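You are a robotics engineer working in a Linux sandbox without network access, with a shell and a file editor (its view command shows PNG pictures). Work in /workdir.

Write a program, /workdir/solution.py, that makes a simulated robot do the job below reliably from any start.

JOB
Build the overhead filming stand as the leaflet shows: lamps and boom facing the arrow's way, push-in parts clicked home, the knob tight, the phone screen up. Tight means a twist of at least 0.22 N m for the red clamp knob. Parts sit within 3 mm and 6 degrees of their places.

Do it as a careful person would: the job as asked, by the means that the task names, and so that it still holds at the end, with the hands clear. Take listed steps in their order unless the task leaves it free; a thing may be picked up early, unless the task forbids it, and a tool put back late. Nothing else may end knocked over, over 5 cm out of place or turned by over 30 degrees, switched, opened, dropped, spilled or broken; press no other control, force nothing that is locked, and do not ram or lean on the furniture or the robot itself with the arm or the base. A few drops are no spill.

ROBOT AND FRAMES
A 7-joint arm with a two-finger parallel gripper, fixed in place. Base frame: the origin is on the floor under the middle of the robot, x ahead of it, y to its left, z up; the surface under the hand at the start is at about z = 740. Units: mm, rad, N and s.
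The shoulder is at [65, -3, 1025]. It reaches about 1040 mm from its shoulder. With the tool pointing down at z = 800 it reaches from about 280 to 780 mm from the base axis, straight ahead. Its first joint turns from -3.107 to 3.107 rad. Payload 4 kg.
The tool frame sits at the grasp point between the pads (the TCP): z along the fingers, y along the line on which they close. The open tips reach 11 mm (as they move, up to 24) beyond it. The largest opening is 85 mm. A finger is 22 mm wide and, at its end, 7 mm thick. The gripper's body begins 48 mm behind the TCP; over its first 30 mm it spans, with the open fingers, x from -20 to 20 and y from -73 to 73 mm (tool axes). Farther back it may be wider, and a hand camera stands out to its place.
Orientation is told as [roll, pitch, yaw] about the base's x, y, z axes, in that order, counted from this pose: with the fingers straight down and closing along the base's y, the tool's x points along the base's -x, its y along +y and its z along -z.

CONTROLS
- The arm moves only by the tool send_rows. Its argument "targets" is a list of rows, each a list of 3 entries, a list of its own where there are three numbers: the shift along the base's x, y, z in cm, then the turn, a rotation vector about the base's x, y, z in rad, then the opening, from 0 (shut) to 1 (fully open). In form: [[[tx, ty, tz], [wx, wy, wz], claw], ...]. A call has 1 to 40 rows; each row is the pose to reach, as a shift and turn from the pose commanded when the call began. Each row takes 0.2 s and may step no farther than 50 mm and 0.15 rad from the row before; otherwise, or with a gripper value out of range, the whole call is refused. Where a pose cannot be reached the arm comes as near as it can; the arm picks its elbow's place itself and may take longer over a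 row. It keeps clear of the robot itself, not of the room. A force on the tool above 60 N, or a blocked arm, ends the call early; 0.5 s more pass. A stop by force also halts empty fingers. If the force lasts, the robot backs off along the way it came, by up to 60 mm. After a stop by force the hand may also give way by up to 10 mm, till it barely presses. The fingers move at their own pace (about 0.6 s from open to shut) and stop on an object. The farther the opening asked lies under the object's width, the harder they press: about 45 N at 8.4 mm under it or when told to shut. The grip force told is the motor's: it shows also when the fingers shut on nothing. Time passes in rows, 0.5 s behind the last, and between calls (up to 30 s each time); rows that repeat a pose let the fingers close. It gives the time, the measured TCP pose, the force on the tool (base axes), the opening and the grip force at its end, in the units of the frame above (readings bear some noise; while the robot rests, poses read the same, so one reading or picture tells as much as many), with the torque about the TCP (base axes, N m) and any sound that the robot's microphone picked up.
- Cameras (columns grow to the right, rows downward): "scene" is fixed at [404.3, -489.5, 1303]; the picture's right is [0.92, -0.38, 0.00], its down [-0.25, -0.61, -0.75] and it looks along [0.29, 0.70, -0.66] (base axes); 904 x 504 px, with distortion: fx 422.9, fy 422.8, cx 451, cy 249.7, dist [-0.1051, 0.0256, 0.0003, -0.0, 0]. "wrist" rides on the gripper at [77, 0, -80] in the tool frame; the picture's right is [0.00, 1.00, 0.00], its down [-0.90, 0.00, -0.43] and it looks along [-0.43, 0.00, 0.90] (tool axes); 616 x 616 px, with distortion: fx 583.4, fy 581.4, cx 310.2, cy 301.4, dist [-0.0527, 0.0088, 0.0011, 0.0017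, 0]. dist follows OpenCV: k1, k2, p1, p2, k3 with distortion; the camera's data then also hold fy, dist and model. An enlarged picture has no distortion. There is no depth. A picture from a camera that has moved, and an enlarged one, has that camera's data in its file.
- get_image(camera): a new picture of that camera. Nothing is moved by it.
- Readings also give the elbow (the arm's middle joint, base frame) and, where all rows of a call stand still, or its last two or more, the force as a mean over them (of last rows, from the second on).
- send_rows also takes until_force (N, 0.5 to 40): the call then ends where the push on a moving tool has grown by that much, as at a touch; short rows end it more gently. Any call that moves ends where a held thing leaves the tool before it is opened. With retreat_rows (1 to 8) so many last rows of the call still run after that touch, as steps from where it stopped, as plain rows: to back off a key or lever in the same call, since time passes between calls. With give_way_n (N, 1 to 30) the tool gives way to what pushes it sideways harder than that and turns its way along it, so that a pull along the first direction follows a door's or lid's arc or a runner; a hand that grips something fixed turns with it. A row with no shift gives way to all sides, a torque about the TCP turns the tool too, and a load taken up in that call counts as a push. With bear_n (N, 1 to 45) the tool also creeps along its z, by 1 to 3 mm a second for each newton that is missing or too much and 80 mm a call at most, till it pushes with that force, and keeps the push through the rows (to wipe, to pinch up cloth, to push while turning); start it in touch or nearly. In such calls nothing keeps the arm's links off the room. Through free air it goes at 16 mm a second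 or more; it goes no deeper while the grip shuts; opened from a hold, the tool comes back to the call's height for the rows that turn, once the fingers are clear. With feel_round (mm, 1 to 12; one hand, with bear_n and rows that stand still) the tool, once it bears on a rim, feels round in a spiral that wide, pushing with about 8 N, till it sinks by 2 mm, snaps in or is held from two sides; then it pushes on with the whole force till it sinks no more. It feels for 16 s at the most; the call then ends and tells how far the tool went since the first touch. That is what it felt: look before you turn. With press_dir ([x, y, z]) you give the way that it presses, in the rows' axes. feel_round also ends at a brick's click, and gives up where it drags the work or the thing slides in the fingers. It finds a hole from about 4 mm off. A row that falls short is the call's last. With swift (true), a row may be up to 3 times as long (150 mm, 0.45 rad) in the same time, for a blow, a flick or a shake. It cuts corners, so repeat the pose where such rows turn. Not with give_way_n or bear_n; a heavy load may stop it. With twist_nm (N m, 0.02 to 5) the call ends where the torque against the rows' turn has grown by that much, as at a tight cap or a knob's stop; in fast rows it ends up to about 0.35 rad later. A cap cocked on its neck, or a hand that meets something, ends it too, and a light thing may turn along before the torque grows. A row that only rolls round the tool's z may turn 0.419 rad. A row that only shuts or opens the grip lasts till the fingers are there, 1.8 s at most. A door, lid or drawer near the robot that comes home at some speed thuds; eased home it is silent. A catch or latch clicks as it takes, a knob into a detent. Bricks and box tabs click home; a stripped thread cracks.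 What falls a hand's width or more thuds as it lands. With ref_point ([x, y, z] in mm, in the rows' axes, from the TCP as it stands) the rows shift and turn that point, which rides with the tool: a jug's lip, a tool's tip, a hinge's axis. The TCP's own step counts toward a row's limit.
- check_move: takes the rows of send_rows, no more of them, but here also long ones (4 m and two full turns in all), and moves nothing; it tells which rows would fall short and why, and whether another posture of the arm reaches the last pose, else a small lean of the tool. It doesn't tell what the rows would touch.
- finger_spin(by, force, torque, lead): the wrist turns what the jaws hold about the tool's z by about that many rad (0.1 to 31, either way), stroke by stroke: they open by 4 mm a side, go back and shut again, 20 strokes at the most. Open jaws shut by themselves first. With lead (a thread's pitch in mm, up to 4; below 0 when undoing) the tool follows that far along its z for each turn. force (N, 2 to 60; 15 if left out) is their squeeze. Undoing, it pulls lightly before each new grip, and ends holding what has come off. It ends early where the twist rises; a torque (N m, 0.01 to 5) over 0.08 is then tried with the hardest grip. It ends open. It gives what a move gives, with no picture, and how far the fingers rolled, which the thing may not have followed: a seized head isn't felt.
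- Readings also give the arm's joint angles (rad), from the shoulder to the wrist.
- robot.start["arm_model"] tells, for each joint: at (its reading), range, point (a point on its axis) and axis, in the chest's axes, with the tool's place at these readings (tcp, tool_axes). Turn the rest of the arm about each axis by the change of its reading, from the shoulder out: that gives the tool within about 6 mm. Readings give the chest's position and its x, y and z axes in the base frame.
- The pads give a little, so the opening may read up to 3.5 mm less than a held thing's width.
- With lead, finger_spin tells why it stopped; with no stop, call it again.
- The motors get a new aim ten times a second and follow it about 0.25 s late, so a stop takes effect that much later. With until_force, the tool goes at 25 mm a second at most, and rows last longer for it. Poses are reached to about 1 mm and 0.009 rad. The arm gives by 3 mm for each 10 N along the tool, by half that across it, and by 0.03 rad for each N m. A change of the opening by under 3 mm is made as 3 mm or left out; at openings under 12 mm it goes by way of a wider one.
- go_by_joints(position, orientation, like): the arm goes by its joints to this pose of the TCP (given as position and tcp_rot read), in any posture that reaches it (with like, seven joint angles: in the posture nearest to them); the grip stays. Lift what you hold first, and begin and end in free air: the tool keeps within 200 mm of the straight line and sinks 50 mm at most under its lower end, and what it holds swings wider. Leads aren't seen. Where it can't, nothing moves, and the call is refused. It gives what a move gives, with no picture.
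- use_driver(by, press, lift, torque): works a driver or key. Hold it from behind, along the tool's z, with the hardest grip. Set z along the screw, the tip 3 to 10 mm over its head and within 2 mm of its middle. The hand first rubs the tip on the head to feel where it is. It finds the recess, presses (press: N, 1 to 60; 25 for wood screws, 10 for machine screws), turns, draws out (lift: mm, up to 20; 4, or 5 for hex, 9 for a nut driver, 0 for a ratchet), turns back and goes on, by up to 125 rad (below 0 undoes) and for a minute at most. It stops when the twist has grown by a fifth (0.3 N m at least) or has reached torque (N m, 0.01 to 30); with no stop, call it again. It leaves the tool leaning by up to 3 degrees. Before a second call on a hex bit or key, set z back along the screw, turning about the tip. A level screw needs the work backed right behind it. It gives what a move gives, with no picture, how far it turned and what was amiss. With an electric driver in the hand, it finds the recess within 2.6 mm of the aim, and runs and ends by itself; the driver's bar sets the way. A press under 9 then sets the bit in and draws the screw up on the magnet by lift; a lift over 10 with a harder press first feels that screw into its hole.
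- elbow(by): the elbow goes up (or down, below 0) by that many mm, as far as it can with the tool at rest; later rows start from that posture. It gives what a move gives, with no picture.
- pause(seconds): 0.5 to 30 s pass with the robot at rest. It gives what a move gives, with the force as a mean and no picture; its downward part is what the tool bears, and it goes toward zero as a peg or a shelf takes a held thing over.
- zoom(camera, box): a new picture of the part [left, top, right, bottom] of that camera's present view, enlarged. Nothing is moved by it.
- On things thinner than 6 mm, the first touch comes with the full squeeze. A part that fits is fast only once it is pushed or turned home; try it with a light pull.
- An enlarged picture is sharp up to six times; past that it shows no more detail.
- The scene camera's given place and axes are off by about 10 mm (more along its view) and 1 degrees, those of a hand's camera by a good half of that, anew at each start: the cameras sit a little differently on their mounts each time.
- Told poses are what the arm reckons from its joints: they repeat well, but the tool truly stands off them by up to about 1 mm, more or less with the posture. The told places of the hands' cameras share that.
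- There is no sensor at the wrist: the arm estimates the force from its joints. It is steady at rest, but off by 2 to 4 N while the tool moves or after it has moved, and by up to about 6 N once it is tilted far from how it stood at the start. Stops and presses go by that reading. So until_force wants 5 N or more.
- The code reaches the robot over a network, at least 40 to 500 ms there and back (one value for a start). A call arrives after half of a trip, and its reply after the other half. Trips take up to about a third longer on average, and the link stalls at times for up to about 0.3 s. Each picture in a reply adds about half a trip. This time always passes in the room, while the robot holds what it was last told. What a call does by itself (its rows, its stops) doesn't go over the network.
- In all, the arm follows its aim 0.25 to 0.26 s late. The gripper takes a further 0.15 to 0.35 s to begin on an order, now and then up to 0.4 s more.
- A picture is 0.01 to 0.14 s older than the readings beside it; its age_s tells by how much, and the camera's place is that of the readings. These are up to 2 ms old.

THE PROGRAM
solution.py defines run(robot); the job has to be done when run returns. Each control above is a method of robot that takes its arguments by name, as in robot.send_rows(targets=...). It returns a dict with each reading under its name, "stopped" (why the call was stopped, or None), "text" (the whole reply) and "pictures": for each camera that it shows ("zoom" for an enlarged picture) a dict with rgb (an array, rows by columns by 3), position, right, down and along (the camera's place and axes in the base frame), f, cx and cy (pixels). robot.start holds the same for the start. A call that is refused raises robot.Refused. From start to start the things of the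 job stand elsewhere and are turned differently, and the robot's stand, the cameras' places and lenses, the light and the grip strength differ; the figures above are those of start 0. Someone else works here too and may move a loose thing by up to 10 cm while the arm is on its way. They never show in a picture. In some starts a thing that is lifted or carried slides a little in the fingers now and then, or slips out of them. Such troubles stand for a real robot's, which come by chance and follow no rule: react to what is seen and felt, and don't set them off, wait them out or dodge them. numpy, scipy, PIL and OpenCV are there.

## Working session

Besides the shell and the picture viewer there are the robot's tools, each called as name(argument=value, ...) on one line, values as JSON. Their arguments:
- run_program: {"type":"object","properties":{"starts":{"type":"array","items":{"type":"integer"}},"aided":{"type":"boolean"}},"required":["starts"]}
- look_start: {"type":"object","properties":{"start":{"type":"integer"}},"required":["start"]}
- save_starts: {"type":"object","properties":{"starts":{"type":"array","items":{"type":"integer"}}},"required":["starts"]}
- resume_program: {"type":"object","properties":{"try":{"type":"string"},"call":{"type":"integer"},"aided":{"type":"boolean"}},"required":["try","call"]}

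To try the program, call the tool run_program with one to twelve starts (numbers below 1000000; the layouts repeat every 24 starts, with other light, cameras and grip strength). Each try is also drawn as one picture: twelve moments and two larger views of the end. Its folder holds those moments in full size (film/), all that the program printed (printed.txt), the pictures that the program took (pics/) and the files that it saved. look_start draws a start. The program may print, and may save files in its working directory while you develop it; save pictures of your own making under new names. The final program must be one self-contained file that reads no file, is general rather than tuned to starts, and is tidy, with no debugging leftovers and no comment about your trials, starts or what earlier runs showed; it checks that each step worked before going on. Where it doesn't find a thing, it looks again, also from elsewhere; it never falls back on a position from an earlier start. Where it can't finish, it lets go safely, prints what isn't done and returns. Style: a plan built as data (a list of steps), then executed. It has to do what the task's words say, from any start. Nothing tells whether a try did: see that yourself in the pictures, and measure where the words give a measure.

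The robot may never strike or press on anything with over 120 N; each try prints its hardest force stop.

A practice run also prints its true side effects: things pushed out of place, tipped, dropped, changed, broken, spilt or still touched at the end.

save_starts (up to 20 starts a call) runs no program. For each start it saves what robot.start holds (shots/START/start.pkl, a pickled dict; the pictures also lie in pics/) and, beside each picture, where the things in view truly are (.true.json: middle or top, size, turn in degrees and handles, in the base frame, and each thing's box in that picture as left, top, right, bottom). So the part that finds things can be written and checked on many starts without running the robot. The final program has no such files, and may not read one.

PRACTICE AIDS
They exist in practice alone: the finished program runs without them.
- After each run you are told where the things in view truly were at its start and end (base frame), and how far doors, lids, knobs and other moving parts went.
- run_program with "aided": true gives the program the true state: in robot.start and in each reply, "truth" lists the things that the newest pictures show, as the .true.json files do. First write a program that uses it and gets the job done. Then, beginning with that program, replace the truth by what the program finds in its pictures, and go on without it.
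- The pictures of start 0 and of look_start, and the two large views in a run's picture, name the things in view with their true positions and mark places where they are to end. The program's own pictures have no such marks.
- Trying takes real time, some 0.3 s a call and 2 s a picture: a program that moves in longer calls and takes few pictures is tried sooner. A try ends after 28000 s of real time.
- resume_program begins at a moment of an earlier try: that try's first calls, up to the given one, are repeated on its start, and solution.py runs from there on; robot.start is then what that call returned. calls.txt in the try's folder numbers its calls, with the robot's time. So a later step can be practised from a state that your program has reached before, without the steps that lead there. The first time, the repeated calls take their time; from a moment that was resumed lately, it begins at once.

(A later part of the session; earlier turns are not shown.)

run_program(starts=[73,74,75,76,77,78,79,80,81,82,83,84])

```text
start 73: the program ran to its end; ended at 1193 s after 548 calls; force stops 0; side effects: none; picture: runs/026_start73/film.png
truly, at the start (base frame, mm): steel counterweight middle [555.0, 252.0, 756.0], turned 88.0 degrees; steel counterweight middle [404.0, 157.0, 747.0], turned -172.0 degrees; wooden boom middle [758.0, -62.0, 776.0], turned 96.0 degrees; red phone middle [605.0, -285.0, 762.0], turned -90.0 degrees; small fill lamp middle [769.0, 324.0, 795.0], turned -92.0 degrees; small fill lamp middle [767.0, 244.0, 795.0], turned -170.0 degrees; small microphone middle [754.0, 111.0, 791.0], turned -70.0 degrees; square column middle [655.0, -69.0, 833.0], turned 14.0 degrees; red clamp knob middle [635.0, 245.0, 756.0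], turned -90.0 degrees; yellow phone cradle middle [557.0, -153.0, 761.0], turned -32.0 degrees; blue iron foot middle [625.0, 43.0, 769.0], turned -90.0 degrees; filming stand parts board middle [645.0, 5.0, 756.0], turned -90.0 degrees
truly, at the end (base frame, mm): steel counterweight middle [625.0, 101.0, 929.0], turned 89.0 degrees; steel counterweight middle [625.0, 101.0, 943.0], turned -167.0 degrees; wooden boom middle [624.0, 12.0, 929.0], turned -90.0 degrees; red phone middle [624.0, -68.0, 931.0], turned -90.0 degrees; small fill lamp middle [580.0, 0.0, 808.0], turned -90.0 degrees; small fill lamp middle [670.0, 0.0, 808.0], turned -90.0 degrees; small microphone middle [582.0, 84.0, 804.0], turned -76.0 degrees; square column middle [625.0, 35.0, 845.0], turned 0.0 degrees; red clamp knob middle [625.0, 35.0, 929.0], turned -6.0 degrees; yellow phone cradle middle [624.0, -68.0, 922.0], turned -90.0 degrees; blue iron foot middle [625.0, 44.0, 769.0], turned -90.0 degrees
trouble: the weight is not where it was
the stand is built

start 74: the program ran to its end; ended at 983 s after 468 calls; force stops 0; side effects: none; picture: runs/026_start74/film.png
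truly, at the start (base frame, mm): steel counterweight middle [533.0, 151.0, 756.0], turned -136.0 degrees; steel counterweight middle [537.0, -75.0, 756.0], turned 53.0 degrees; wooden boom middle [691.0, -131.0, 776.0], turned -77.0 degrees; red phone middle [555.0, -285.0, 762.0], turned -90.0 degrees; small fill lamp middle [719.0, 373.0, 786.0], turned 158.0 degrees; small fill lamp middle [710.0, 286.0, 795.0], turned 17.0 degrees; small microphone middle [582.0, 229.0, 791.0], turned 141.0 degrees; square column middle [779.0, 55.0, 815.0], turned -125.0 degrees; red clamp knob middle [472.0, 246.0, 756.0], turned 29.0 degrees; yellow phone cradle middle [511.0, -152.0, 761.0], turned -90.0 degrees
truly, at the end (base frame, mm): steel counterweight middle [576.0, 102.0, 929.0], turned -134.0 degrees; steel counterweight middle [576.0, 101.0, 943.0], turned 54.0 degrees; wooden boom middle [575.0, 12.0, 929.0], turned -90.0 degrees; red phone middle [574.0, -69.0, 931.0], turned -90.0 degrees; small fill lamp middle [620.0, -1.0, 808.0], turned -90.0 degrees; small fill lamp middle [530.0, 0.0, 808.0], turned -90.0 degrees; small microphone middle [533.0, 84.0, 804.0], turned 148.0 degrees; square column middle [575.0, 36.0, 845.0], turned 0.0 degrees; red clamp knob middle [575.0, 36.0, 929.0], turned 110.0 degrees; yellow phone cradle middle [574.0, -68.0, 922.0], turned -90.0 degrees; blue iron foot middle [575.0, 44.0, 769.0], turned -90.0 degrees
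the stand is built

start 75: the program ran to its end; ended at 1149 s after 552 calls; force stops 0; side effects: none; picture: runs/026_start75/film.png
truly, at the start (base frame, mm): steel counterweight middle [587.0, -70.0, 756.0], turned -48.0 degrees; steel counterweight middle [509.0, 137.0, 754.0], turned 95.0 degrees; wooden boom middle [740.0, -204.0, 776.0], turned -90.0 degrees; red phone middle [605.0, -285.0, 762.0], turned -90.0 degrees; small fill lamp middle [711.0, 261.0, 795.0], turned -148.0 degrees; small fill lamp middle [759.0, 369.0, 786.0], turned 162.0 degrees; small microphone middle [680.0, 193.0, 791.0], turned -159.0 degrees; square column middle [740.0, 89.0, 833.0], turned 69.0 degrees; red clamp knob middle [379.0, 142.0, 747.0], turned -77.0 degrees; yellow phone cradle middle [605.0, -180.0, 762.0], turned -90.0 degrees; blue iron foot middle [625.0, 43.0, 769.0], turned -90.0 degrees
truly, at the end (base frame, mm): steel counterweight middle [627.0, 100.0, 929.0], turned -31.0 degrees; steel counterweight middle [627.0, 101.0, 943.0], turned 94.0 degrees; wooden boom middle [626.0, 11.0, 929.0], turned -90.0 degrees; red phone middle [625.0, -70.0, 931.0], turned -91.0 degrees; small fill lamp middle [671.0, -1.0, 808.0], turned -90.0 degrees; small fill lamp middle [581.0, -1.0, 808.0], turned -90.0 degrees; small microphone middle [583.0, 83.0, 804.0], turned -160.0 degrees; square column middle [626.0, 35.0, 845.0], turned 90.0 degrees; red clamp knob middle [626.0, 35.0, 929.0], turned -11.0 degrees; yellow phone cradle middle [625.0, -69.0, 922.0], turned -91.0 degrees; blue iron foot middle [626.0, 43.0, 769.0], turned -90.0 degrees
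trouble: the fingers closed to 0.0 mm on the weight
the stand is built

start 76: the program ran to its end; ended at 954 s after 472 calls; force stops 0; side effects: none; picture: runs/026_start76/film.png
truly, at the start (base frame, mm): steel counterweight middle [552.0, 116.0, 756.0], turned -58.0 degrees; steel counterweight middle [474.0, 98.0, 756.0], turned 21.0 degrees; wooden boom middle [637.0, -145.0, 776.0], turned -169.0 degrees; red phone middle [555.0, -335.0, 762.0], turned -90.0 degrees; small fill lamp middle [701.0, 201.0, 795.0], turned 30.0 degrees; small fill lamp middle [732.0, 283.0, 786.0], turned 154.0 degrees; small microphone middle [701.0, -71.0, 791.0], turned 42.0 degrees; square column middle [701.0, 25.0, 833.0], turned -122.0 degrees; red clamp knob middle [472.0, 187.0, 756.0], turned -116.0 degrees; yellow phone cradle middle [442.0, -169.0, 752.0], turned 17.0 degrees; blue iron foot middle [575.0, -7.0, 769.0], turned -90.0 degrees; filming stand parts board middle [595.0, -45.0, 756.0], turned -90.0 degrees
truly, at the end (base frame, mm): steel counterweight middle [576.0, 51.0, 943.0], turned -42.0 degrees; steel counterweight middle [576.0, 51.0, 929.0], turned 22.0 degrees; wooden boom middle [575.0, -39.0, 929.0], turned -90.0 degrees; red phone middle [575.0, -120.0, 931.0], turned -90.0 degrees; small fill lamp middle [530.0, -51.0, 808.0], turned -90.0 degrees; small fill lamp middle [620.0, -51.0, 808.0], turned -90.0 degrees; small microphone middle [533.0, 33.0, 804.0], turned 40.0 degrees; square column middle [576.0, -15.0, 845.0], turned -90.0 degrees; red clamp knob middle [576.0, -15.0, 929.0], turned -34.0 degrees; yellow phone cradle middle [575.0, -119.0, 922.0], turned 90.0 degrees; blue iron foot middle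 [576.0, -7.0, 769.0], turned -90.0 degrees
the stand is built

start 77: the program ran to its end; ended at 1463 s after 607 calls; force stops 0; side effects: none; picture: runs/026_start77/film.png
truly, at the start (base frame, mm): steel counterweight middle [535.0, 186.0, 756.0], turned 33.0 degrees; steel counterweight middle [387.0, 209.0, 747.0], turned 87.0 degrees; wooden boom middle [749.0, -9.0, 776.0], turned -78.0 degrees; red phone middle [605.0, -285.0, 762.0], turned -90.0 degrees; small fill lamp middle [687.0, 242.0, 795.0], turned -55.0 degrees; small fill lamp middle [781.0, 272.0, 786.0], turned 91.0 degrees; small microphone middle [759.0, -149.0, 791.0], turned 171.0 degrees; square column middle [661.0, -58.0, 833.0], turned -84.0 degrees; red clamp knob middle [400.0, 128.0, 747.0], turned 157.0 degrees; yellow phone cradle middle [584.0, -151.0, 761.0], turned -169.0 degrees; blue iron foot middle [625.0, 43.0, 769.0], turned -90.0 degrees; filming stand parts board middle [645.0, 5.0, 756.0], turned -90.0 degrees
truly, at the end (base frame, mm): steel counterweight middle [535.0, 186.0, 756.0], turned 33.0 degrees; steel counterweight middle [387.0, 209.0, 747.0], turned 87.0 degrees; wooden boom middle [749.0, -9.0, 776.0], turned -78.0 degrees; red phone middle [605.0, -285.0, 762.0], turned -90.0 degrees; small fill lamp middle [670.0, -1.0, 808.0], turned -90.0 degrees; small fill lamp middle [580.0, -1.0, 808.0], turned -91.0 degrees; small microphone middle [582.0, 83.0, 804.0], turned 167.0 degrees; square column middle [661.0, -58.0, 833.0], turned -84.0 degrees; red clamp knob middle [400.0, 128.0, 747.0], turned 157.0 degrees; yellow phone cradle middle [584.0, -151.0, 761.0], turned -169.0 degrees; blue iron foot middle [625.0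, 43.0, 769.0], turned -90.0 degrees
trouble: no way to take the column
trouble: no way to take the column
trouble: no way to take the column
trouble: no way to take the column
trouble: no way to take the column
not done: column, boom, knob, lower weight, upper weight, cradle, phone

start 78: the program ran to its end; ended at 1183 s after 506 calls; force stops 0; side effects: none; picture: runs/026_start78/film.png
truly, at the start (base frame, mm): steel counterweight middle [224.0, -407.0, 753.0], turned -38.0 degrees; steel counterweight middle [323.0, -453.0, 756.0], turned 157.0 degrees; wooden boom middle [31.0, -646.0, 776.0], turned -178.0 degrees; red phone middle [-235.0, -505.0, 762.0], turned -180.0 degrees; small fill lamp middle [413.0, -639.0, 786.0], turned 0.0 degrees; small fill lamp middle [357.0, -653.0, 795.0], turned -97.0 degrees; small microphone middle [263.0, -668.0, 791.0], turned -39.0 degrees; square column middle [196.0, -547.0, 833.0], turned -12.0 degrees; red clamp knob middle [304.0, -546.0, 756.0], turned 35.0 degrees; yellow phone cradle middle [-117.0, -409.0, 760.0], turned 35.0 degrees; blue iron foot middle [93.0, -525.0, 769.0], turned -180.0 degrees; filming stand parts board middle [55.0, -545.0, 756.0], turned -180.0 degrees
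truly, at the end (base frame, mm): steel counterweight middle [151.0, -526.0, 943.0], turned -33.0 degrees; steel counterweight middle [151.0, -526.0, 929.0], turned 174.0 degrees; wooden boom middle [61.0, -526.0, 929.0], turned 180.0 degrees; red phone middle [-19.0, -525.0, 931.0], turned -180.0 degrees; small fill lamp middle [49.0, -481.0, 808.0], turned 180.0 degrees; small fill lamp middle [49.0, -571.0, 808.0], turned -179.0 degrees; small microphone middle [133.0, -483.0, 804.0], turned -49.0 degrees; square column middle [85.0, -526.0, 845.0], turned 0.0 degrees; red clamp knob middle [85.0, -526.0, 929.0], turned 114.0 degrees; yellow phone cradle middle [-19.0, -526.0, 922.0], turned 0.0 degrees; blue iron foot middle [93.0, -526.0, 769.0], turned 180.0 degrees
trouble: the boom is not where it was
trouble: the weight slipped
the stand is built

start 79: the program ran to its end; ended at 1019 s after 502 calls; force stops 0; side effects: none; picture: runs/026_start79/film.png
truly, at the start (base frame, mm): steel counterweight middle [518.0, 270.0, 756.0], turned 102.0 degrees; steel counterweight middle [445.0, 151.0, 747.0], turned 24.0 degrees; wooden boom middle [690.0, -204.0, 776.0], turned -90.0 degrees; red phone middle [555.0, -285.0, 762.0], turned -90.0 degrees; small fill lamp middle [670.0, 344.0, 795.0], turned -11.0 degrees; small fill lamp middle [719.0, 295.0, 795.0], turned 169.0 degrees; small microphone middle [706.0, 54.0, 791.0], turned -65.0 degrees; square column middle [629.0, 174.0, 833.0], turned -10.0 degrees; red clamp knob middle [395.0, 266.0, 747.0], turned 80.0 degrees; yellow phone cradle middle [447.0, -156.0, 752.0], turned 48.0 degrees; blue iron foot middle [575.0, 43.0, 769.0], turned -90.0 degrees; filming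 stand parts board middle [595.0, 5.0, 756.0], turned -90.0 degrees; filming stand leaflet middle [843.0, 8.0, 873.0], turned -89.0 degrees
truly, at the end (base frame, mm): steel counterweight middle [576.0, 101.0, 943.0], turned 108.0 degrees; steel counterweight middle [577.0, 101.0, 929.0], turned 21.0 degrees; wooden boom middle [576.0, 11.0, 929.0], turned -90.0 degrees; red phone middle [575.0, -68.0, 931.0], turned -90.0 degrees; small fill lamp middle [621.0, -1.0, 808.0], turned -90.0 degrees; small fill lamp middle [531.0, -1.0, 808.0], turned -91.0 degrees; small microphone middle [533.0, 83.0, 804.0], turned -71.0 degrees; square column middle [576.0, 35.0, 845.0], turned 0.0 degrees; red clamp knob middle [576.0, 35.0, 929.0], turned 171.0 degrees; yellow phone cradle middle [575.0, -69.0, 922.0], turned 90.0 degrees; blue iron foot middle [576.0, 43.0, 769.0], turned -90.0 degrees
trouble: the weight slipped
trouble: the hand met something
the stand is built

start 80: the program ran to its end; ended at 991 s after 429 calls; force stops 0; side effects: none; picture: runs/026_start80/film.png
truly, at the start (base frame, mm): steel counterweight middle [520.0, 58.0, 756.0], turned -76.0 degrees; steel counterweight middle [514.0, 173.0, 756.0], turned 23.0 degrees; wooden boom middle [690.0, -304.0, 776.0], turned -90.0 degrees; red phone middle [555.0, -385.0, 762.0], turned -90.0 degrees; small fill lamp middle [696.0, 267.0, 786.0], turned 160.0 degrees; small fill lamp middle [715.0, 172.0, 795.0], turned -38.0 degrees; small microphone middle [722.0, 48.0, 791.0], turned 5.0 degrees; square column middle [691.0, 114.0, 833.0], turned 12.0 degrees; red clamp knob middle [599.0, 175.0, 756.0], turned 93.0 degrees; yellow phone cradle middle [448.0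, -215.0, 752.0], turned 36.0 degrees
truly, at the end (base frame, mm): steel counterweight middle [576.0, 1.0, 943.0], turned -92.0 degrees; steel counterweight middle [575.0, 1.0, 929.0], turned 31.0 degrees; wooden boom middle [575.0, -89.0, 929.0], turned -90.0 degrees; red phone middle [574.0, -168.0, 931.0], turned -90.0 degrees; small fill lamp middle [620.0, -101.0, 808.0], turned -90.0 degrees; small fill lamp middle [530.0, -101.0, 808.0], turned -90.0 degrees; small microphone middle [533.0, -17.0, 804.0], turned 16.0 degrees; square column middle [575.0, -65.0, 845.0], turned 0.0 degrees; red clamp knob middle [575.0, -65.0, 929.0], turned 170.0 degrees; yellow phone cradle middle [574.0, -169.0, 922.0], turned 90.0 degrees; blue iron foot middle [575.0, -57.0, 769.0], turned -90.0 degrees
the stand is built

start 81: the program ran to its end; ended at 1475 s after 576 calls; force stops 0; side effects: none; picture: runs/026_start81/film.png
truly, at the start (base frame, mm): steel counterweight middle [517.0, 260.0, 756.0], turned 130.0 degrees; steel counterweight middle [431.0, 209.0, 747.0], turned -14.0 degrees; wooden boom middle [690.0, -204.0, 776.0], turned -90.0 degrees; red phone middle [555.0, -285.0, 762.0], turned -90.0 degrees; small fill lamp middle [610.0, 297.0, 759.0], turned 149.0 degrees; small fill lamp middle [597.0, 544.0, 750.0], turned 106.0 degrees; small microphone middle [721.0, 189.0, 791.0], turned 99.0 degrees; square column middle [691.0, 29.0, 833.0], turned 66.0 degrees; red clamp knob middle [458.0, 128.0, 754.0], turned 73.0 degrees; yellow phone cradle middle [446.0, -167.0, 752.0], turned 25.0 degrees
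truly, at the end (base frame, mm): steel counterweight middle [576.0, 102.0, 929.0], turned 133.0 degrees; steel counterweight middle [576.0, 102.0, 943.0], turned -30.0 degrees; wooden boom middle [576.0, 12.0, 929.0], turned -90.0 degrees; red phone middle [576.0, -68.0, 931.0], turned -90.0 degrees; small fill lamp middle [531.0, 0.0, 808.0], turned -90.0 degrees; small fill lamp middle [621.0, 0.0, 808.0], turned -90.0 degrees; small microphone middle [533.0, 84.0, 804.0], turned 108.0 degrees; square column middle [576.0, 36.0, 845.0], turned 90.0 degrees; red clamp knob middle [576.0, 36.0, 929.0], turned 147.0 degrees; yellow phone cradle middle [576.0, -68.0, 922.0], turned 90.0 degrees; blue iron foot middle [576.0, 44.0, 769.0], turned -90.0 degrees
trouble: the boom slipped
trouble: the weight slipped
the stand is built

start 82: the program ran to its end; ended at 1042 s after 445 calls; force stops 0; side effects: none; picture: runs/026_start82/film.png
truly, at the start (base frame, mm): steel counterweight middle [447.0, 107.0, 751.0], turned 87.0 degrees; steel counterweight middle [398.0, 208.0, 747.0], turned -123.0 degrees; wooden boom middle [696.0, -142.0, 776.0], turned 97.0 degrees; red phone middle [555.0, -385.0, 762.0], turned -90.0 degrees; small fill lamp middle [684.0, 164.0, 795.0], turned -93.0 degrees; small fill lamp middle [738.0, 185.0, 786.0], turned 145.0 degrees; small microphone middle [696.0, 45.0, 791.0], turned 96.0 degrees; square column middle [712.0, 104.0, 833.0], turned 85.0 degrees; red clamp knob middle [600.0, 164.0, 756.0], turned -37.0 degrees; yellow phone cradle middle [541.0, -232.0, 761.0], turned 45.0 degrees; blue iron foot middle [575.0, -57.0, 769.0], turned -90.0 degrees; filming stand parts board middle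 [595.0, -95.0, 756.0], turned -90.0 degrees; filming stand leaflet middle [869.0, -89.0, 873.0], turned -91.0 degrees
truly, at the end (base frame, mm): steel counterweight middle [576.0, 2.0, 943.0], turned 96.0 degrees; steel counterweight middle [576.0, 1.0, 929.0], turned -131.0 degrees; wooden boom middle [575.0, -88.0, 929.0], turned -90.0 degrees; red phone middle [575.0, -168.0, 931.0], turned -90.0 degrees; small fill lamp middle [621.0, -100.0, 808.0], turned -90.0 degrees; small fill lamp middle [531.0, -100.0, 808.0], turned -90.0 degrees; small microphone middle [533.0, -16.0, 804.0], turned 94.0 degrees; square column middle [576.0, -64.0, 845.0], turned 90.0 degrees; red clamp knob middle [576.0, -64.0, 929.0], turned 49.0 degrees; yellow phone cradle middle [575.0, -168.0, 922.0], turned 90.0 degrees; blue iron foot middle [576.0, -56.0, 769.0], turned -90.0 degrees
the stand is built

start 83: the program ran to its end; ended at 902 s after 435 calls; force stops 0; side effects: none; picture: runs/026_start83/film.png
truly, at the start (base frame, mm): steel counterweight middle [471.0, 178.0, 756.0], turned -107.0 degrees; steel counterweight middle [543.0, 240.0, 756.0], turned -162.0 degrees; wooden boom middle [708.0, -206.0, 776.0], turned -84.0 degrees; red phone middle [555.0, -285.0, 762.0], turned -90.0 degrees; small fill lamp middle [618.0, 243.0, 795.0], turned 122.0 degrees; small fill lamp middle [678.0, 363.0, 786.0], turned -73.0 degrees; small microphone middle [664.0, -53.0, 791.0], turned -76.0 degrees; square column middle [600.0, -59.0, 833.0], turned 111.0 degrees; red clamp knob middle [345.0, 180.0, 747.0], turned -108.0 degrees; yellow phone cradle middle [492.0, -174.0, 761.0], turned 110.0 degrees; filming stand parts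 board middle [595.0, 5.0, 756.0], turned -90.0 degrees; blue iron foot middle [575.0, 43.0, 769.0], turned -90.0 degrees
truly, at the end (base frame, mm): steel counterweight middle [577.0, 102.0, 943.0], turned -93.0 degrees; steel counterweight middle [577.0, 102.0, 929.0], turned -174.0 degrees; wooden boom middle [574.0, 12.0, 929.0], turned -92.0 degrees; red phone middle [571.0, -68.0, 931.0], turned -92.0 degrees; small fill lamp middle [620.0, -1.0, 808.0], turned -90.0 degrees; small fill lamp middle [530.0, 0.0, 808.0], turned -90.0 degrees; small microphone middle [532.0, 84.0, 804.0], turned -89.0 degrees; square column middle [575.0, 36.0, 845.0], turned 88.0 degrees; red clamp knob middle [575.0, 36.0, 929.0], turned -40.0 degrees; yellow phone cradle middle [571.0, -68.0, 922.0], turned 88.0 degrees; blue iron foot middle [575.0, 44.0, 769.0], turned -90.0 degrees
the stand is built

start 84: the program ran to its end; ended at 2667 s after 981 calls; force stops 0; side effects: none; picture: runs/026_start84/film.png
truly, at the start (base frame, mm): steel counterweight middle [353.0, 208.0, 747.0], turned 29.0 degrees; steel counterweight middle [521.0, 184.0, 756.0], turned -69.0 degrees; wooden boom middle [690.0, -204.0, 776.0], turned -90.0 degrees; red phone middle [555.0, -285.0, 762.0], turned -90.0 degrees; small fill lamp middle [652.0, 267.0, 795.0], turned 153.0 degrees; small fill lamp middle [919.0, 217.0, 750.0], turned -17.0 degrees; small microphone middle [697.0, 90.0, 759.0], turned -104.0 degrees; square column middle [583.0, 140.0, 833.0], turned 174.0 degrees; red clamp knob middle [585.0, 245.0, 756.0], turned -90.0 degrees; yellow phone cradle middle [517.0, -131.0, 761.0], turned -40.0 degrees; blue iron foot middle [575.0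, 43.0, 769.0], turned -90.0 degrees; filming stand parts board middle [595.0, 5.0, 756.0], turned -90.0 degrees
truly, at the end (base frame, mm): steel counterweight middle [575.0, 101.0, 943.0], turned 14.0 degrees; steel counterweight middle [576.0, 102.0, 929.0], turned -65.0 degrees; wooden boom middle [575.0, 12.0, 929.0], turned -90.0 degrees; red phone middle [555.0, -285.0, 762.0], turned -90.0 degrees; small fill lamp middle [621.0, -1.0, 808.0], turned -90.0 degrees; small fill lamp middle [531.0, 0.0, 808.0], turned -90.0 degrees; small microphone middle [533.0, 84.0, 804.0], turned -136.0 degrees; square column middle [576.0, 36.0, 845.0], turned -180.0 degrees; red clamp knob middle [576.0, 36.0, 929.0], turned -7.0 degrees; yellow phone cradle middle [206.0, 219.0, 752.0], turned 57.0 degrees; blue iron foot middle [576.0, 44.0, 769.0], turned -90.0 degrees
trouble: the cradle did not click
trouble: the cradle slipped
trouble: no cradle was found
trouble: no cradle was found
trouble: no cradle was found
not done: cradle, phone
```

```bash
cd /workdir; grep -v "^      >" runs/026_start77/notes.txt | cut -c1-230 | awk '/STEP 3/{f=1} f' | head -40; grep -n survey runs/026_start77/notes.txt; echo; awk '/STEP 8/{f=1} f' runs/026_start84/notes.txt | cut -c1-240 | head -120
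```

```text
STEP 3 column after call 164 t 371.6 wall 788 cpu 114 {'send_rows': 292, 'get_image': 62, 'zoom': 22, 'elbow': 2}
  [31] locate column m 0.66 d [ 0.58 -0.22 -0.75] [ 0.  -0.  -0.3] at [661.7  -58.53 749.75] rpy [-0.   0.   5.6]
  [32] search for ['phone'] in 4 views
  found phone 1 0.59 [ 605.59 -285.57  762.74]
  seek crad [ 584 -152  764] t5; boom [749 -10 777] t0; phon [ 606 -286  763] t0; knob [401 127 754] t20; weig [535 185 756] t0; weig [387 207 750] t10; colu [662 -59 834] t0
  [33] locate column m 0.66 d [-0.12 -0.02 -0.16] [0.  0.  0.2] at [661.58 -58.55 749.59] rpy [0.  0.  5.8]
  [34] search for ['phone'] in 4 views
  found phone 1 0.58 [ 605.85 -285.86  762.56]
  seek crad [ 584 -152  764] t5; boom [749 -10 777] t0; phon [ 606 -286  763] t0; knob [401 127 754] t20; weig [535 185 756] t0; weig [387 207 750] t10; colu [662 -59 833] t0
  [35] locate column m 0.66 d [-0.14  0.2   0.37] [-0.   0.   0.1] at [661.44 -58.35 749.96] rpy [-0.  0.  6.]
  [36] search for ['phone'] in 4 views
  found phone 1 0.59 [ 605.78 -285.61  762.82]
  seek crad [ 584 -152  764] t5; boom [749 -10 777] t0; phon [ 606 -286  763] t0; knob [401 127 754] t20; weig [535 185 756] t0; weig [387 207 750] t10; colu [661 -58 834] t0
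  [37] locate column m 0.67 d [0.04 0.02 0.24] [ 0.  -0.  -0.2] at [661.48 -58.33 750.2 ] rpy [-0.  -0.   5.7]
  [38] search for ['phone'] in 4 views
  found phone 1 0.59 [ 605.6  -285.67  763.02]
  seek crad [ 584 -152  764] t5; boom [749 -10 777] t0; phon [ 606 -286  763] t0; knob [401 127 754] t20; weig [535 185 756] t0; weig [387 207 750] t10; colu [661 -58 834] t0
  [39] locate column m 0.65 d [ 0.16 -0.08 -0.31] [0.  0.  0.1] at [661.64 -58.4  749.9 ] rpy [ 0.  -0.   5.8]
  [40] search for ['phone'] in 4 views
  found phone 1 0.59 [ 605.57 -285.61  762.83]
  seek crad [ 584 -152  764] t5; boom [749 -10 777] t0; phon [ 606 -286  763] t0; knob [401 127 754] t20; weig [535 185 756] t0; weig [387 207 750] t10; colu [662 -58 834] t0
  [41] locate column m 0.64 d [-0.18 -0.06  0.37] [-0.  0.  0.] at [661.47 -58.46 750.26] rpy [-0.   0.   5.8]
  [42] search for ['phone'] in 4 views
  found phone 1 0.6 [ 605.57 -285.79  762.73]
  seek crad [ 584 -152  764] t5; boom [749 -10 777] t0; phon [ 606 -286  763] t0; knob [401 127 754] t20; weig [535 185 756] t0; weig [387 207 750] t10; colu [661 -58 834] t0
trouble: no way to take the column
  [43] locate column m 0.67 d [-0.15  0.08 -0.21] [ 0.  -0.   0.1] at [661.32 -58.38 750.05] rpy [-0.   0.   5.9]
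  [44] search for ['phone'] in 4 views
  found phone 1 0.58 [ 605.68 -285.6   763.07]
  seek crad [ 584 -152  764] t5; boom [749 -10 777] t0; phon [ 606 -286  763] t0; knob [401 127 754] t20; weig [535 185 756] t0; weig [387 207 750] t10; colu [661 -58 834] t0
  [45] locate column m 0.66 d [ 0.23  0.07 -0.07] [ 0.   0.  -0.2] at [661.55 -58.31 749.98] rpy [0.  0.  5.7]
  [46] search for ['phone'] in 4 views
  found phone 1 0.59 [ 605.63 -285.54  762.9 ]
  seek crad [ 584 -152  764] t5; boom [749 -10 777] t0; phon [ 606 -286  763] t0; knob [401 127 754] t20; weig [535 185 756] t0; weig [387 207 750] t10; colu [662 -58 834] t0
  [47] locate column m 0.66 d [-0.27  0.12  0.16] [-0. -0.  0.] at [661.28 -58.2  750.14] rpy [-0.   0.   5.7]
  [48] search for ['phone'] in 4 views
  found phone 1 0.59 [ 605.63 -285.51  762.92]
  seek crad [ 584 -152  764] t5; boom [749 -10 777] t0; phon [ 606 -286  763] t0; knob [401 127 754] t20; weig [535 185 756] t0; weig [387 207 750] t10; colu [661 -58 834] t0
  [49] locate column m 0.66 d [ 0.03 -0.36 -0.27] [0. 0. 0.] at [661.31 -58.56 749.87] rpy [0.  0.  5.8]
  [50] search for ['phone'] in 4 views
16:  survey crad [ 584 -152  764] t5; boom [749 -10 777] t0; phon [ 605 -286  763] t0; knob [401 127 754] t20; weig [535 185 756] t0; weig [387 207 750] t10; lamp [687 241 796] t0; lamp [782 272 788] t3; colu [661 -58 834] t0; micr [ 760 -149  791] t0

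STEP 8 cradle after call 412 t 933.5 wall 1553 cpu 161 {'send_rows': 867, 'get_image': 113, 'zoom': 50, 'elbow': 8}
  [83] locate cradle m 0.59 d [ 0.41 -0.65 -0.78] [-0.9 -0.6 -0.1] at [ 515.8  -132.99  749.29] rpy [  0.3   1.1 139.7]
  grasp cost 0.74 w 67 skew 0.00 open 85.0 grip [ 0.   48.   26.92] rpy [  0.  -0. -90.]
  [84] before grasp cradle m 0.71 d [-0.06  0.02  0.79] [0.6 0.9 0.1] at [ 515.74 -132.97  750.08] rpy [  0.4   0.  139.9]
  [85] in hand cradle m 0.77 d [-0.74  1.34 -0.04] [-0.2  1.4 -0.5] at [ 573.   -105.09  962.79] rpy [ -0.2  -0.5 -90.8]
  [86] host boom m 0.16 d [ 0.21  1.68 -0.05] [0.  0.  0.1] at [574.38  34.07 902.27] rpy [  1.   -0.2 -90. ]
  [87] in hand cradle m 0.78 d [-0.23 -0.02 -0.23] [-0.1  0.1  0.1] at [573.63 -72.16 926.09] rpy [  0.8  -0.2 -89.8]
  [88] host boom m 0.17 d [0.07 0.03 0.13] [-0.  0.  0.] at [574.24  32.42 902.45] rpy [  1.   -0.2 -90.2]
      > 431 t 976.8 {'until_force': 7} F [-1.5, 0.1, 0.7] Mz -0.15 gap 67.3 p [622.6, -73.0, 950.9] stopped in row 4: force; 
  lowered 11.01
      > 432 t 985.9 {'bear_n': 12, 'feel_round': 4} F [-5.5, 0.8, 9.5] Mz -0.03 gap 67.3 p [618.3, -74.0, 906.6] the tool went since the first touch: [-4.5, -0.7, -43.8]
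  felt -32.69
  [89] in hand cradle m 0.37 d [ 0.22 -0.24  0.33] [0.6 0.4 0.2] at [567.04 -72.31 885.52] rpy [ -8.   -1.5 -90.7]
  [90] host boom m 0.02 d [-1.08  0.02  0.14] [-0.   0.  -0.1] at [573.1   32.41 902.46] rpy [  1.   -0.2 -90.2]
  misfit 7.17 -24.99 0.16
      > 441 t 1002.4 {'until_force': 7} F [-0.5, 1.3, 2.9] Mz -0.14 gap 0.0 p [571.4, -72.1, 945.6] stopped in row 1: force; 
      > 442 t 1003.6 {'until_force': 7} F [-0.7, 1.3, 2.4] Mz 0.02 gap 0.0 p [571.3, -72.2, 945.6] stopped in row 3: force; 
      > 443 t 1006.8 {'bear_n': 13} F [-1.7, -0.4, 13.3] Mz 0.04 gap 0.0 p [571.2, -72.5, 945.4] 
  pressed 13 18.05 4 0
      > 444 t 1009.9 {'bear_n': 17} F [-1.9, -1.0, 17.7] Mz -0.05 gap 0.0 p [571.2, -72.4, 945.4] 
  pressed 17 18.05 4 0
      > 445 t 1013.0 {'bear_n': 21} F [-0.8, -1.3, 22.6] Mz -0.05 gap 0.0 p [571.1, -72.4, 945.3] 
  pressed 21 17.95 4 0
      > 446 t 1016.0 {'bear_n': 25} F [-1.6, -1.2, 25.9] Mz -0.05 gap 0.0 p [571.1, -72.4, 945.3] 
  pressed 25 17.95 4 0
      > 447 t 1019.1 {'bear_n': 29} F [-2.1, -2.1, 30.9] Mz -0.05 gap 0.0 p [571.1, -72.2, 945.3] 
  pressed 29 17.95 4 0
      > 448 t 1022.2 {'bear_n': 33} F [-1.9, -2.3, 34.0] Mz 0.01 gap 0.0 p [571.1, -72.6, 945.1] 
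  pressed 33 17.75 4 0
      > 449 t 1025.3 {'bear_n': 38} F [-2.3, -3.8, 38.8] Mz 0.17 gap 0.0 p [570.7, -73.1, 944.6] 
  pressed 38 17.25 4 0
      > 458 t 1046.9 {'until_force': 7} F [-0.9, -0.4, 4.3] Mz -0.16 gap 0.0 p [575.0, 33.8, 959.7] stopped in row 5: force; 
      > 459 t 1050.0 {'bear_n': 13} F [-1.5, -0.1, 13.2] Mz -0.19 gap 0.0 p [575.1, 34.0, 959.5] 
  pressed 13 -1.87 4 0
      > 460 t 1053.0 {'bear_n': 17} F [-2.3, -0.4, 16.5] Mz -0.19 gap 0.0 p [575.2, 34.0, 959.5] 
  pressed 17 -1.87 4 0
      > 461 t 1056.1 {'bear_n': 21} F [-1.4, 0.1, 21.1] Mz -0.14 gap 0.0 p [575.0, 34.0, 959.5] 
  pressed 21 -1.87 4 0
      > 462 t 1059.2 {'bear_n': 25} F [-2.5, -0.3, 25.8] Mz -0.14 gap 0.0 p [575.1, 34.1, 959.5] 
  pressed 25 -1.87 4 0
      > 463 t 1062.4 {'bear_n': 29} F [-2.6, -1.5, 28.8] Mz -0.18 gap 0.0 p [575.0, 34.2, 959.5] 
  pressed 29 -1.87 4 0
      > 464 t 1065.5 {'bear_n': 33} F [-2.0, -1.3, 33.4] Mz -0.18 gap 0.0 p [574.9, 34.2, 959.5] 
  pressed 33 -1.87 4 0
      > 465 t 1068.5 {'bear_n': 38} F [-3.0, -2.3, 38.3] Mz -0.08 gap 0.0 p [574.9, 34.2, 959.5] 
  pressed 38 -1.87 4 0
trouble: the cradle did not click
  [91] locate cradle m 0.08 d [   5.06   12.04 -134.53] [ 1.4 -8.   0.7] at [572.52 -60.35 751.1 ] rpy [ -0.    0.  -90.1]
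  [92] search for ['cradle'] in 4 views
  found cradle 1 0.34 [629.59 -74.08 756.29]
  found cradle 2 0.56 [628.88 -74.13 761.7 ]
  seek crad [629 -74 762] t180; phon [ 553 -287  762] t0
  [93] locate cradle m 0.60 d [ 0.31 -0.18 -0.45] [-0.  -0.   0.1] at [629.18 -74.3  772.99] rpy [180.    0.   90.1]
  grasp None
  park cradle cost 1.95 w 14 skew 0.00 open 64 grip [-22.94   0.03 -16.65] rpy [-180.    44.6   -0.1]
  [94] before grasp cradle m 0.81 d [ 0.96  1.04 -0.04] [0.2 0.3 0.2] at [630.14 -73.26 772.95] rpy [-179.7   -0.2   90.3]
  [95] locate cradle m 0.20 d [ 0.98 -1.51  4.09] [ 0.3  0.5 -0.7] at [390.51 269.73 768.76] rpy [ 0.9 66.4 90.2]
  [96] search for ['cradle'] in 4 views
  found cradle 1 0.51 [389.53 272.24 752.34]
  seek crad [390 272 752] t0; phon [ 553 -287  762] t0
  [97] locate cradle m 0.55 d [-0.22 -0.04  0.1 ] [-0.  0.  0.] at [389.32 272.2  740.7 ] rpy [ 0.   0.  89.4]
  grasp cost 0.02 w 40 skew 0.00 open 60 grip [-0.   -0.   31.57] rpy [ 0. -0. 90.]
  [98] before grasp cradle m 0.73 d [0.76 1.24 0.93] [-0.2 -0.   0. ] at [390.09 273.44 741.63] rpy [  0.   -0.3 -90.5]
      > 531 t 1272.3 {} F [0.2, -0.9, 0.8] Mz -0.08 gap 0.0 p [390.3, 273.2, 940.4] stopped in row 5: the held thing left the tool; the commanded pose is now the measured one
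trouble: the cradle slipped
  [99] inspect cradle m 0.00 d [0. 0. 0.] [0. 0. 0.] at [574.91 -73.7  911.46] rpy [  1.5  -0.3 -92.8]
  [100] inspect cradle m 0.00 d [0. 0. 0.] [0. 0. 0.] at [573.34 -71.86 913.96] rpy [  1.8   0.8 -91. ]
  [101] stand boom m 0.87 d [ 0.19  1.72 -0.11] [0.2 0.1 0.1] at [574.36  34.11 902.21] rpy [  0.9  -0.  -90. ]
  [102] search for ['cradle'] in 4 views
  found cradle 1 0.36 [390.26 177.98 749.44]
  found cradle 2 0.51 [390.37 177.94 753.97]
  seek crad [390 178 754] t180; phon [ 553 -287  762] t0
  [103] locate cradle m 0.56 d [-0.02 -0.11 -1.02] [-0.  0. -0.] at [390.35 177.84 764.69] rpy [180.    0.   90.1]
  grasp None
  park cradle cost 1.32 w 40 skew 0.00 open 52 grip [ 1.45  8.12 -0.38] rpy [-179.9  -51.3   89.8]
  [104] before grasp cradle m 0.75 d [0.41 0.09 0.63] [0.1 0.2 0. ] at [390.76 177.93 765.32] rpy [-179.8   -0.    90.1]
      > 570 t 1406.3 {'until_force': 6} F [2.1, 3.3, 0.3] Mz 0.08 gap 39.9 p [382.6, 253.9, 803.4] stopped in row 5: force; 
      > 573 t 1414.2 {} F [0.0, -0.6, -0.2] Mz -0.15 gap 54.0 p [306.7, 336.0, 1047.4] heard: thud
  [105] locate cradle m 0.00 d [-1.51  1.51 10.98] [20.7 10.9 -4.3] at [382.88 252.31 807.08] rpy [90.   0.  25.7]
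  [106] search for ['cradle'] in 4 views
  found cradle 1 0.0 [810.67 105.16 748.34]
  found cradle 2 0.0 [772.4  -34.96 773.84]
  seek crad MISSING; phon [ 553 -287  762] t0
  [107] search for ['cradle'] in 13 views
  found cradle 1 0.0 [934.16 598.74 747.49]
  [108] search for ['cradle'] in 21 views
  found cradle 1 0.0 [671.69 838.95 752.27]
  found cradle 2 0.0 [790.82 -10.7  806.86]
  found cradle 8 0.01 [790.8   -0.88 782.57]
  survey crad MISSING; phon [ 553 -287  762] t0
  [109] search for ['cradle'] in 3 views
  found cradle 1 0.0 [560.75 -83.75 936.95]
  found cradle 2 0.0 [572.89 -83.24 993.93]
  found cradle 8 0 False
  perch crad MISSING; phon [ 553 -287  762] t0
  [110] search for ['cradle'] in 9 views
  found cradle 1 0.0 [ 961.76 -392.43  750.67]
  [111] search for ['cradle'] in 17 views
  found cradle 1 0.0 [828.04 918.23 745.93]
  found cradle 2 0.0 [ 797.25 -245.    803.58]
  found cradle 8 0.01 [781.21  -5.22 803.93]
  survey crad MISSING; phon [ 553 -287  762] t0
trouble: no cradle was found
  [112] inspect cradle m 0.00 d [0. 0. 0.] [0. 0. 0.] at [576.45 -71.8  913.74] rpy [  3.4  -0.8 -89.1]
  [113] inspect cradle m 0.00 d [0. 0. 0.] [0. 0. 0.] at [574.14 -69.85 913.17] rpy [  1.    2.3 -89.6]
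  [114] stand boom m 0.85 d [-0.29  0.17  0.17] [-0.   0.  -0.1] at [574.07  34.28 902.38] rpy [  0.8  -0.  -90.1]
  [115] search for ['cradle'] in 4 views
  found cradle 1 0.0 [574.2  912.74 757.08]
  found cradle 2 0.0 [808.97 631.5  806.37]
  seek crad MISSING; phon [ 553 -287  762] t0
  [116] search for ['cradle'] in 3 views
  found cradle 1 0.0 [560.69 -83.78 936.56]
  found cradle 2 0.0 [563.45 -78.13 957.13]
  found cradle 8 0.0 [ 595.27 -107.91  943.03]
  perch crad MISSING; phon [ 553 -287  762] t0
  [117] search for ['cradle'] in 13 views
  found cradle 1 0.0 [574.2  912.74 757.08]
  [118] search for ['cradle'] in 21 views
  found cradle 1 0.22 [ 557.3  -865.19  754.26]
  found cradle 2 0.0 [ 786.01 -189.28  801.08]
```

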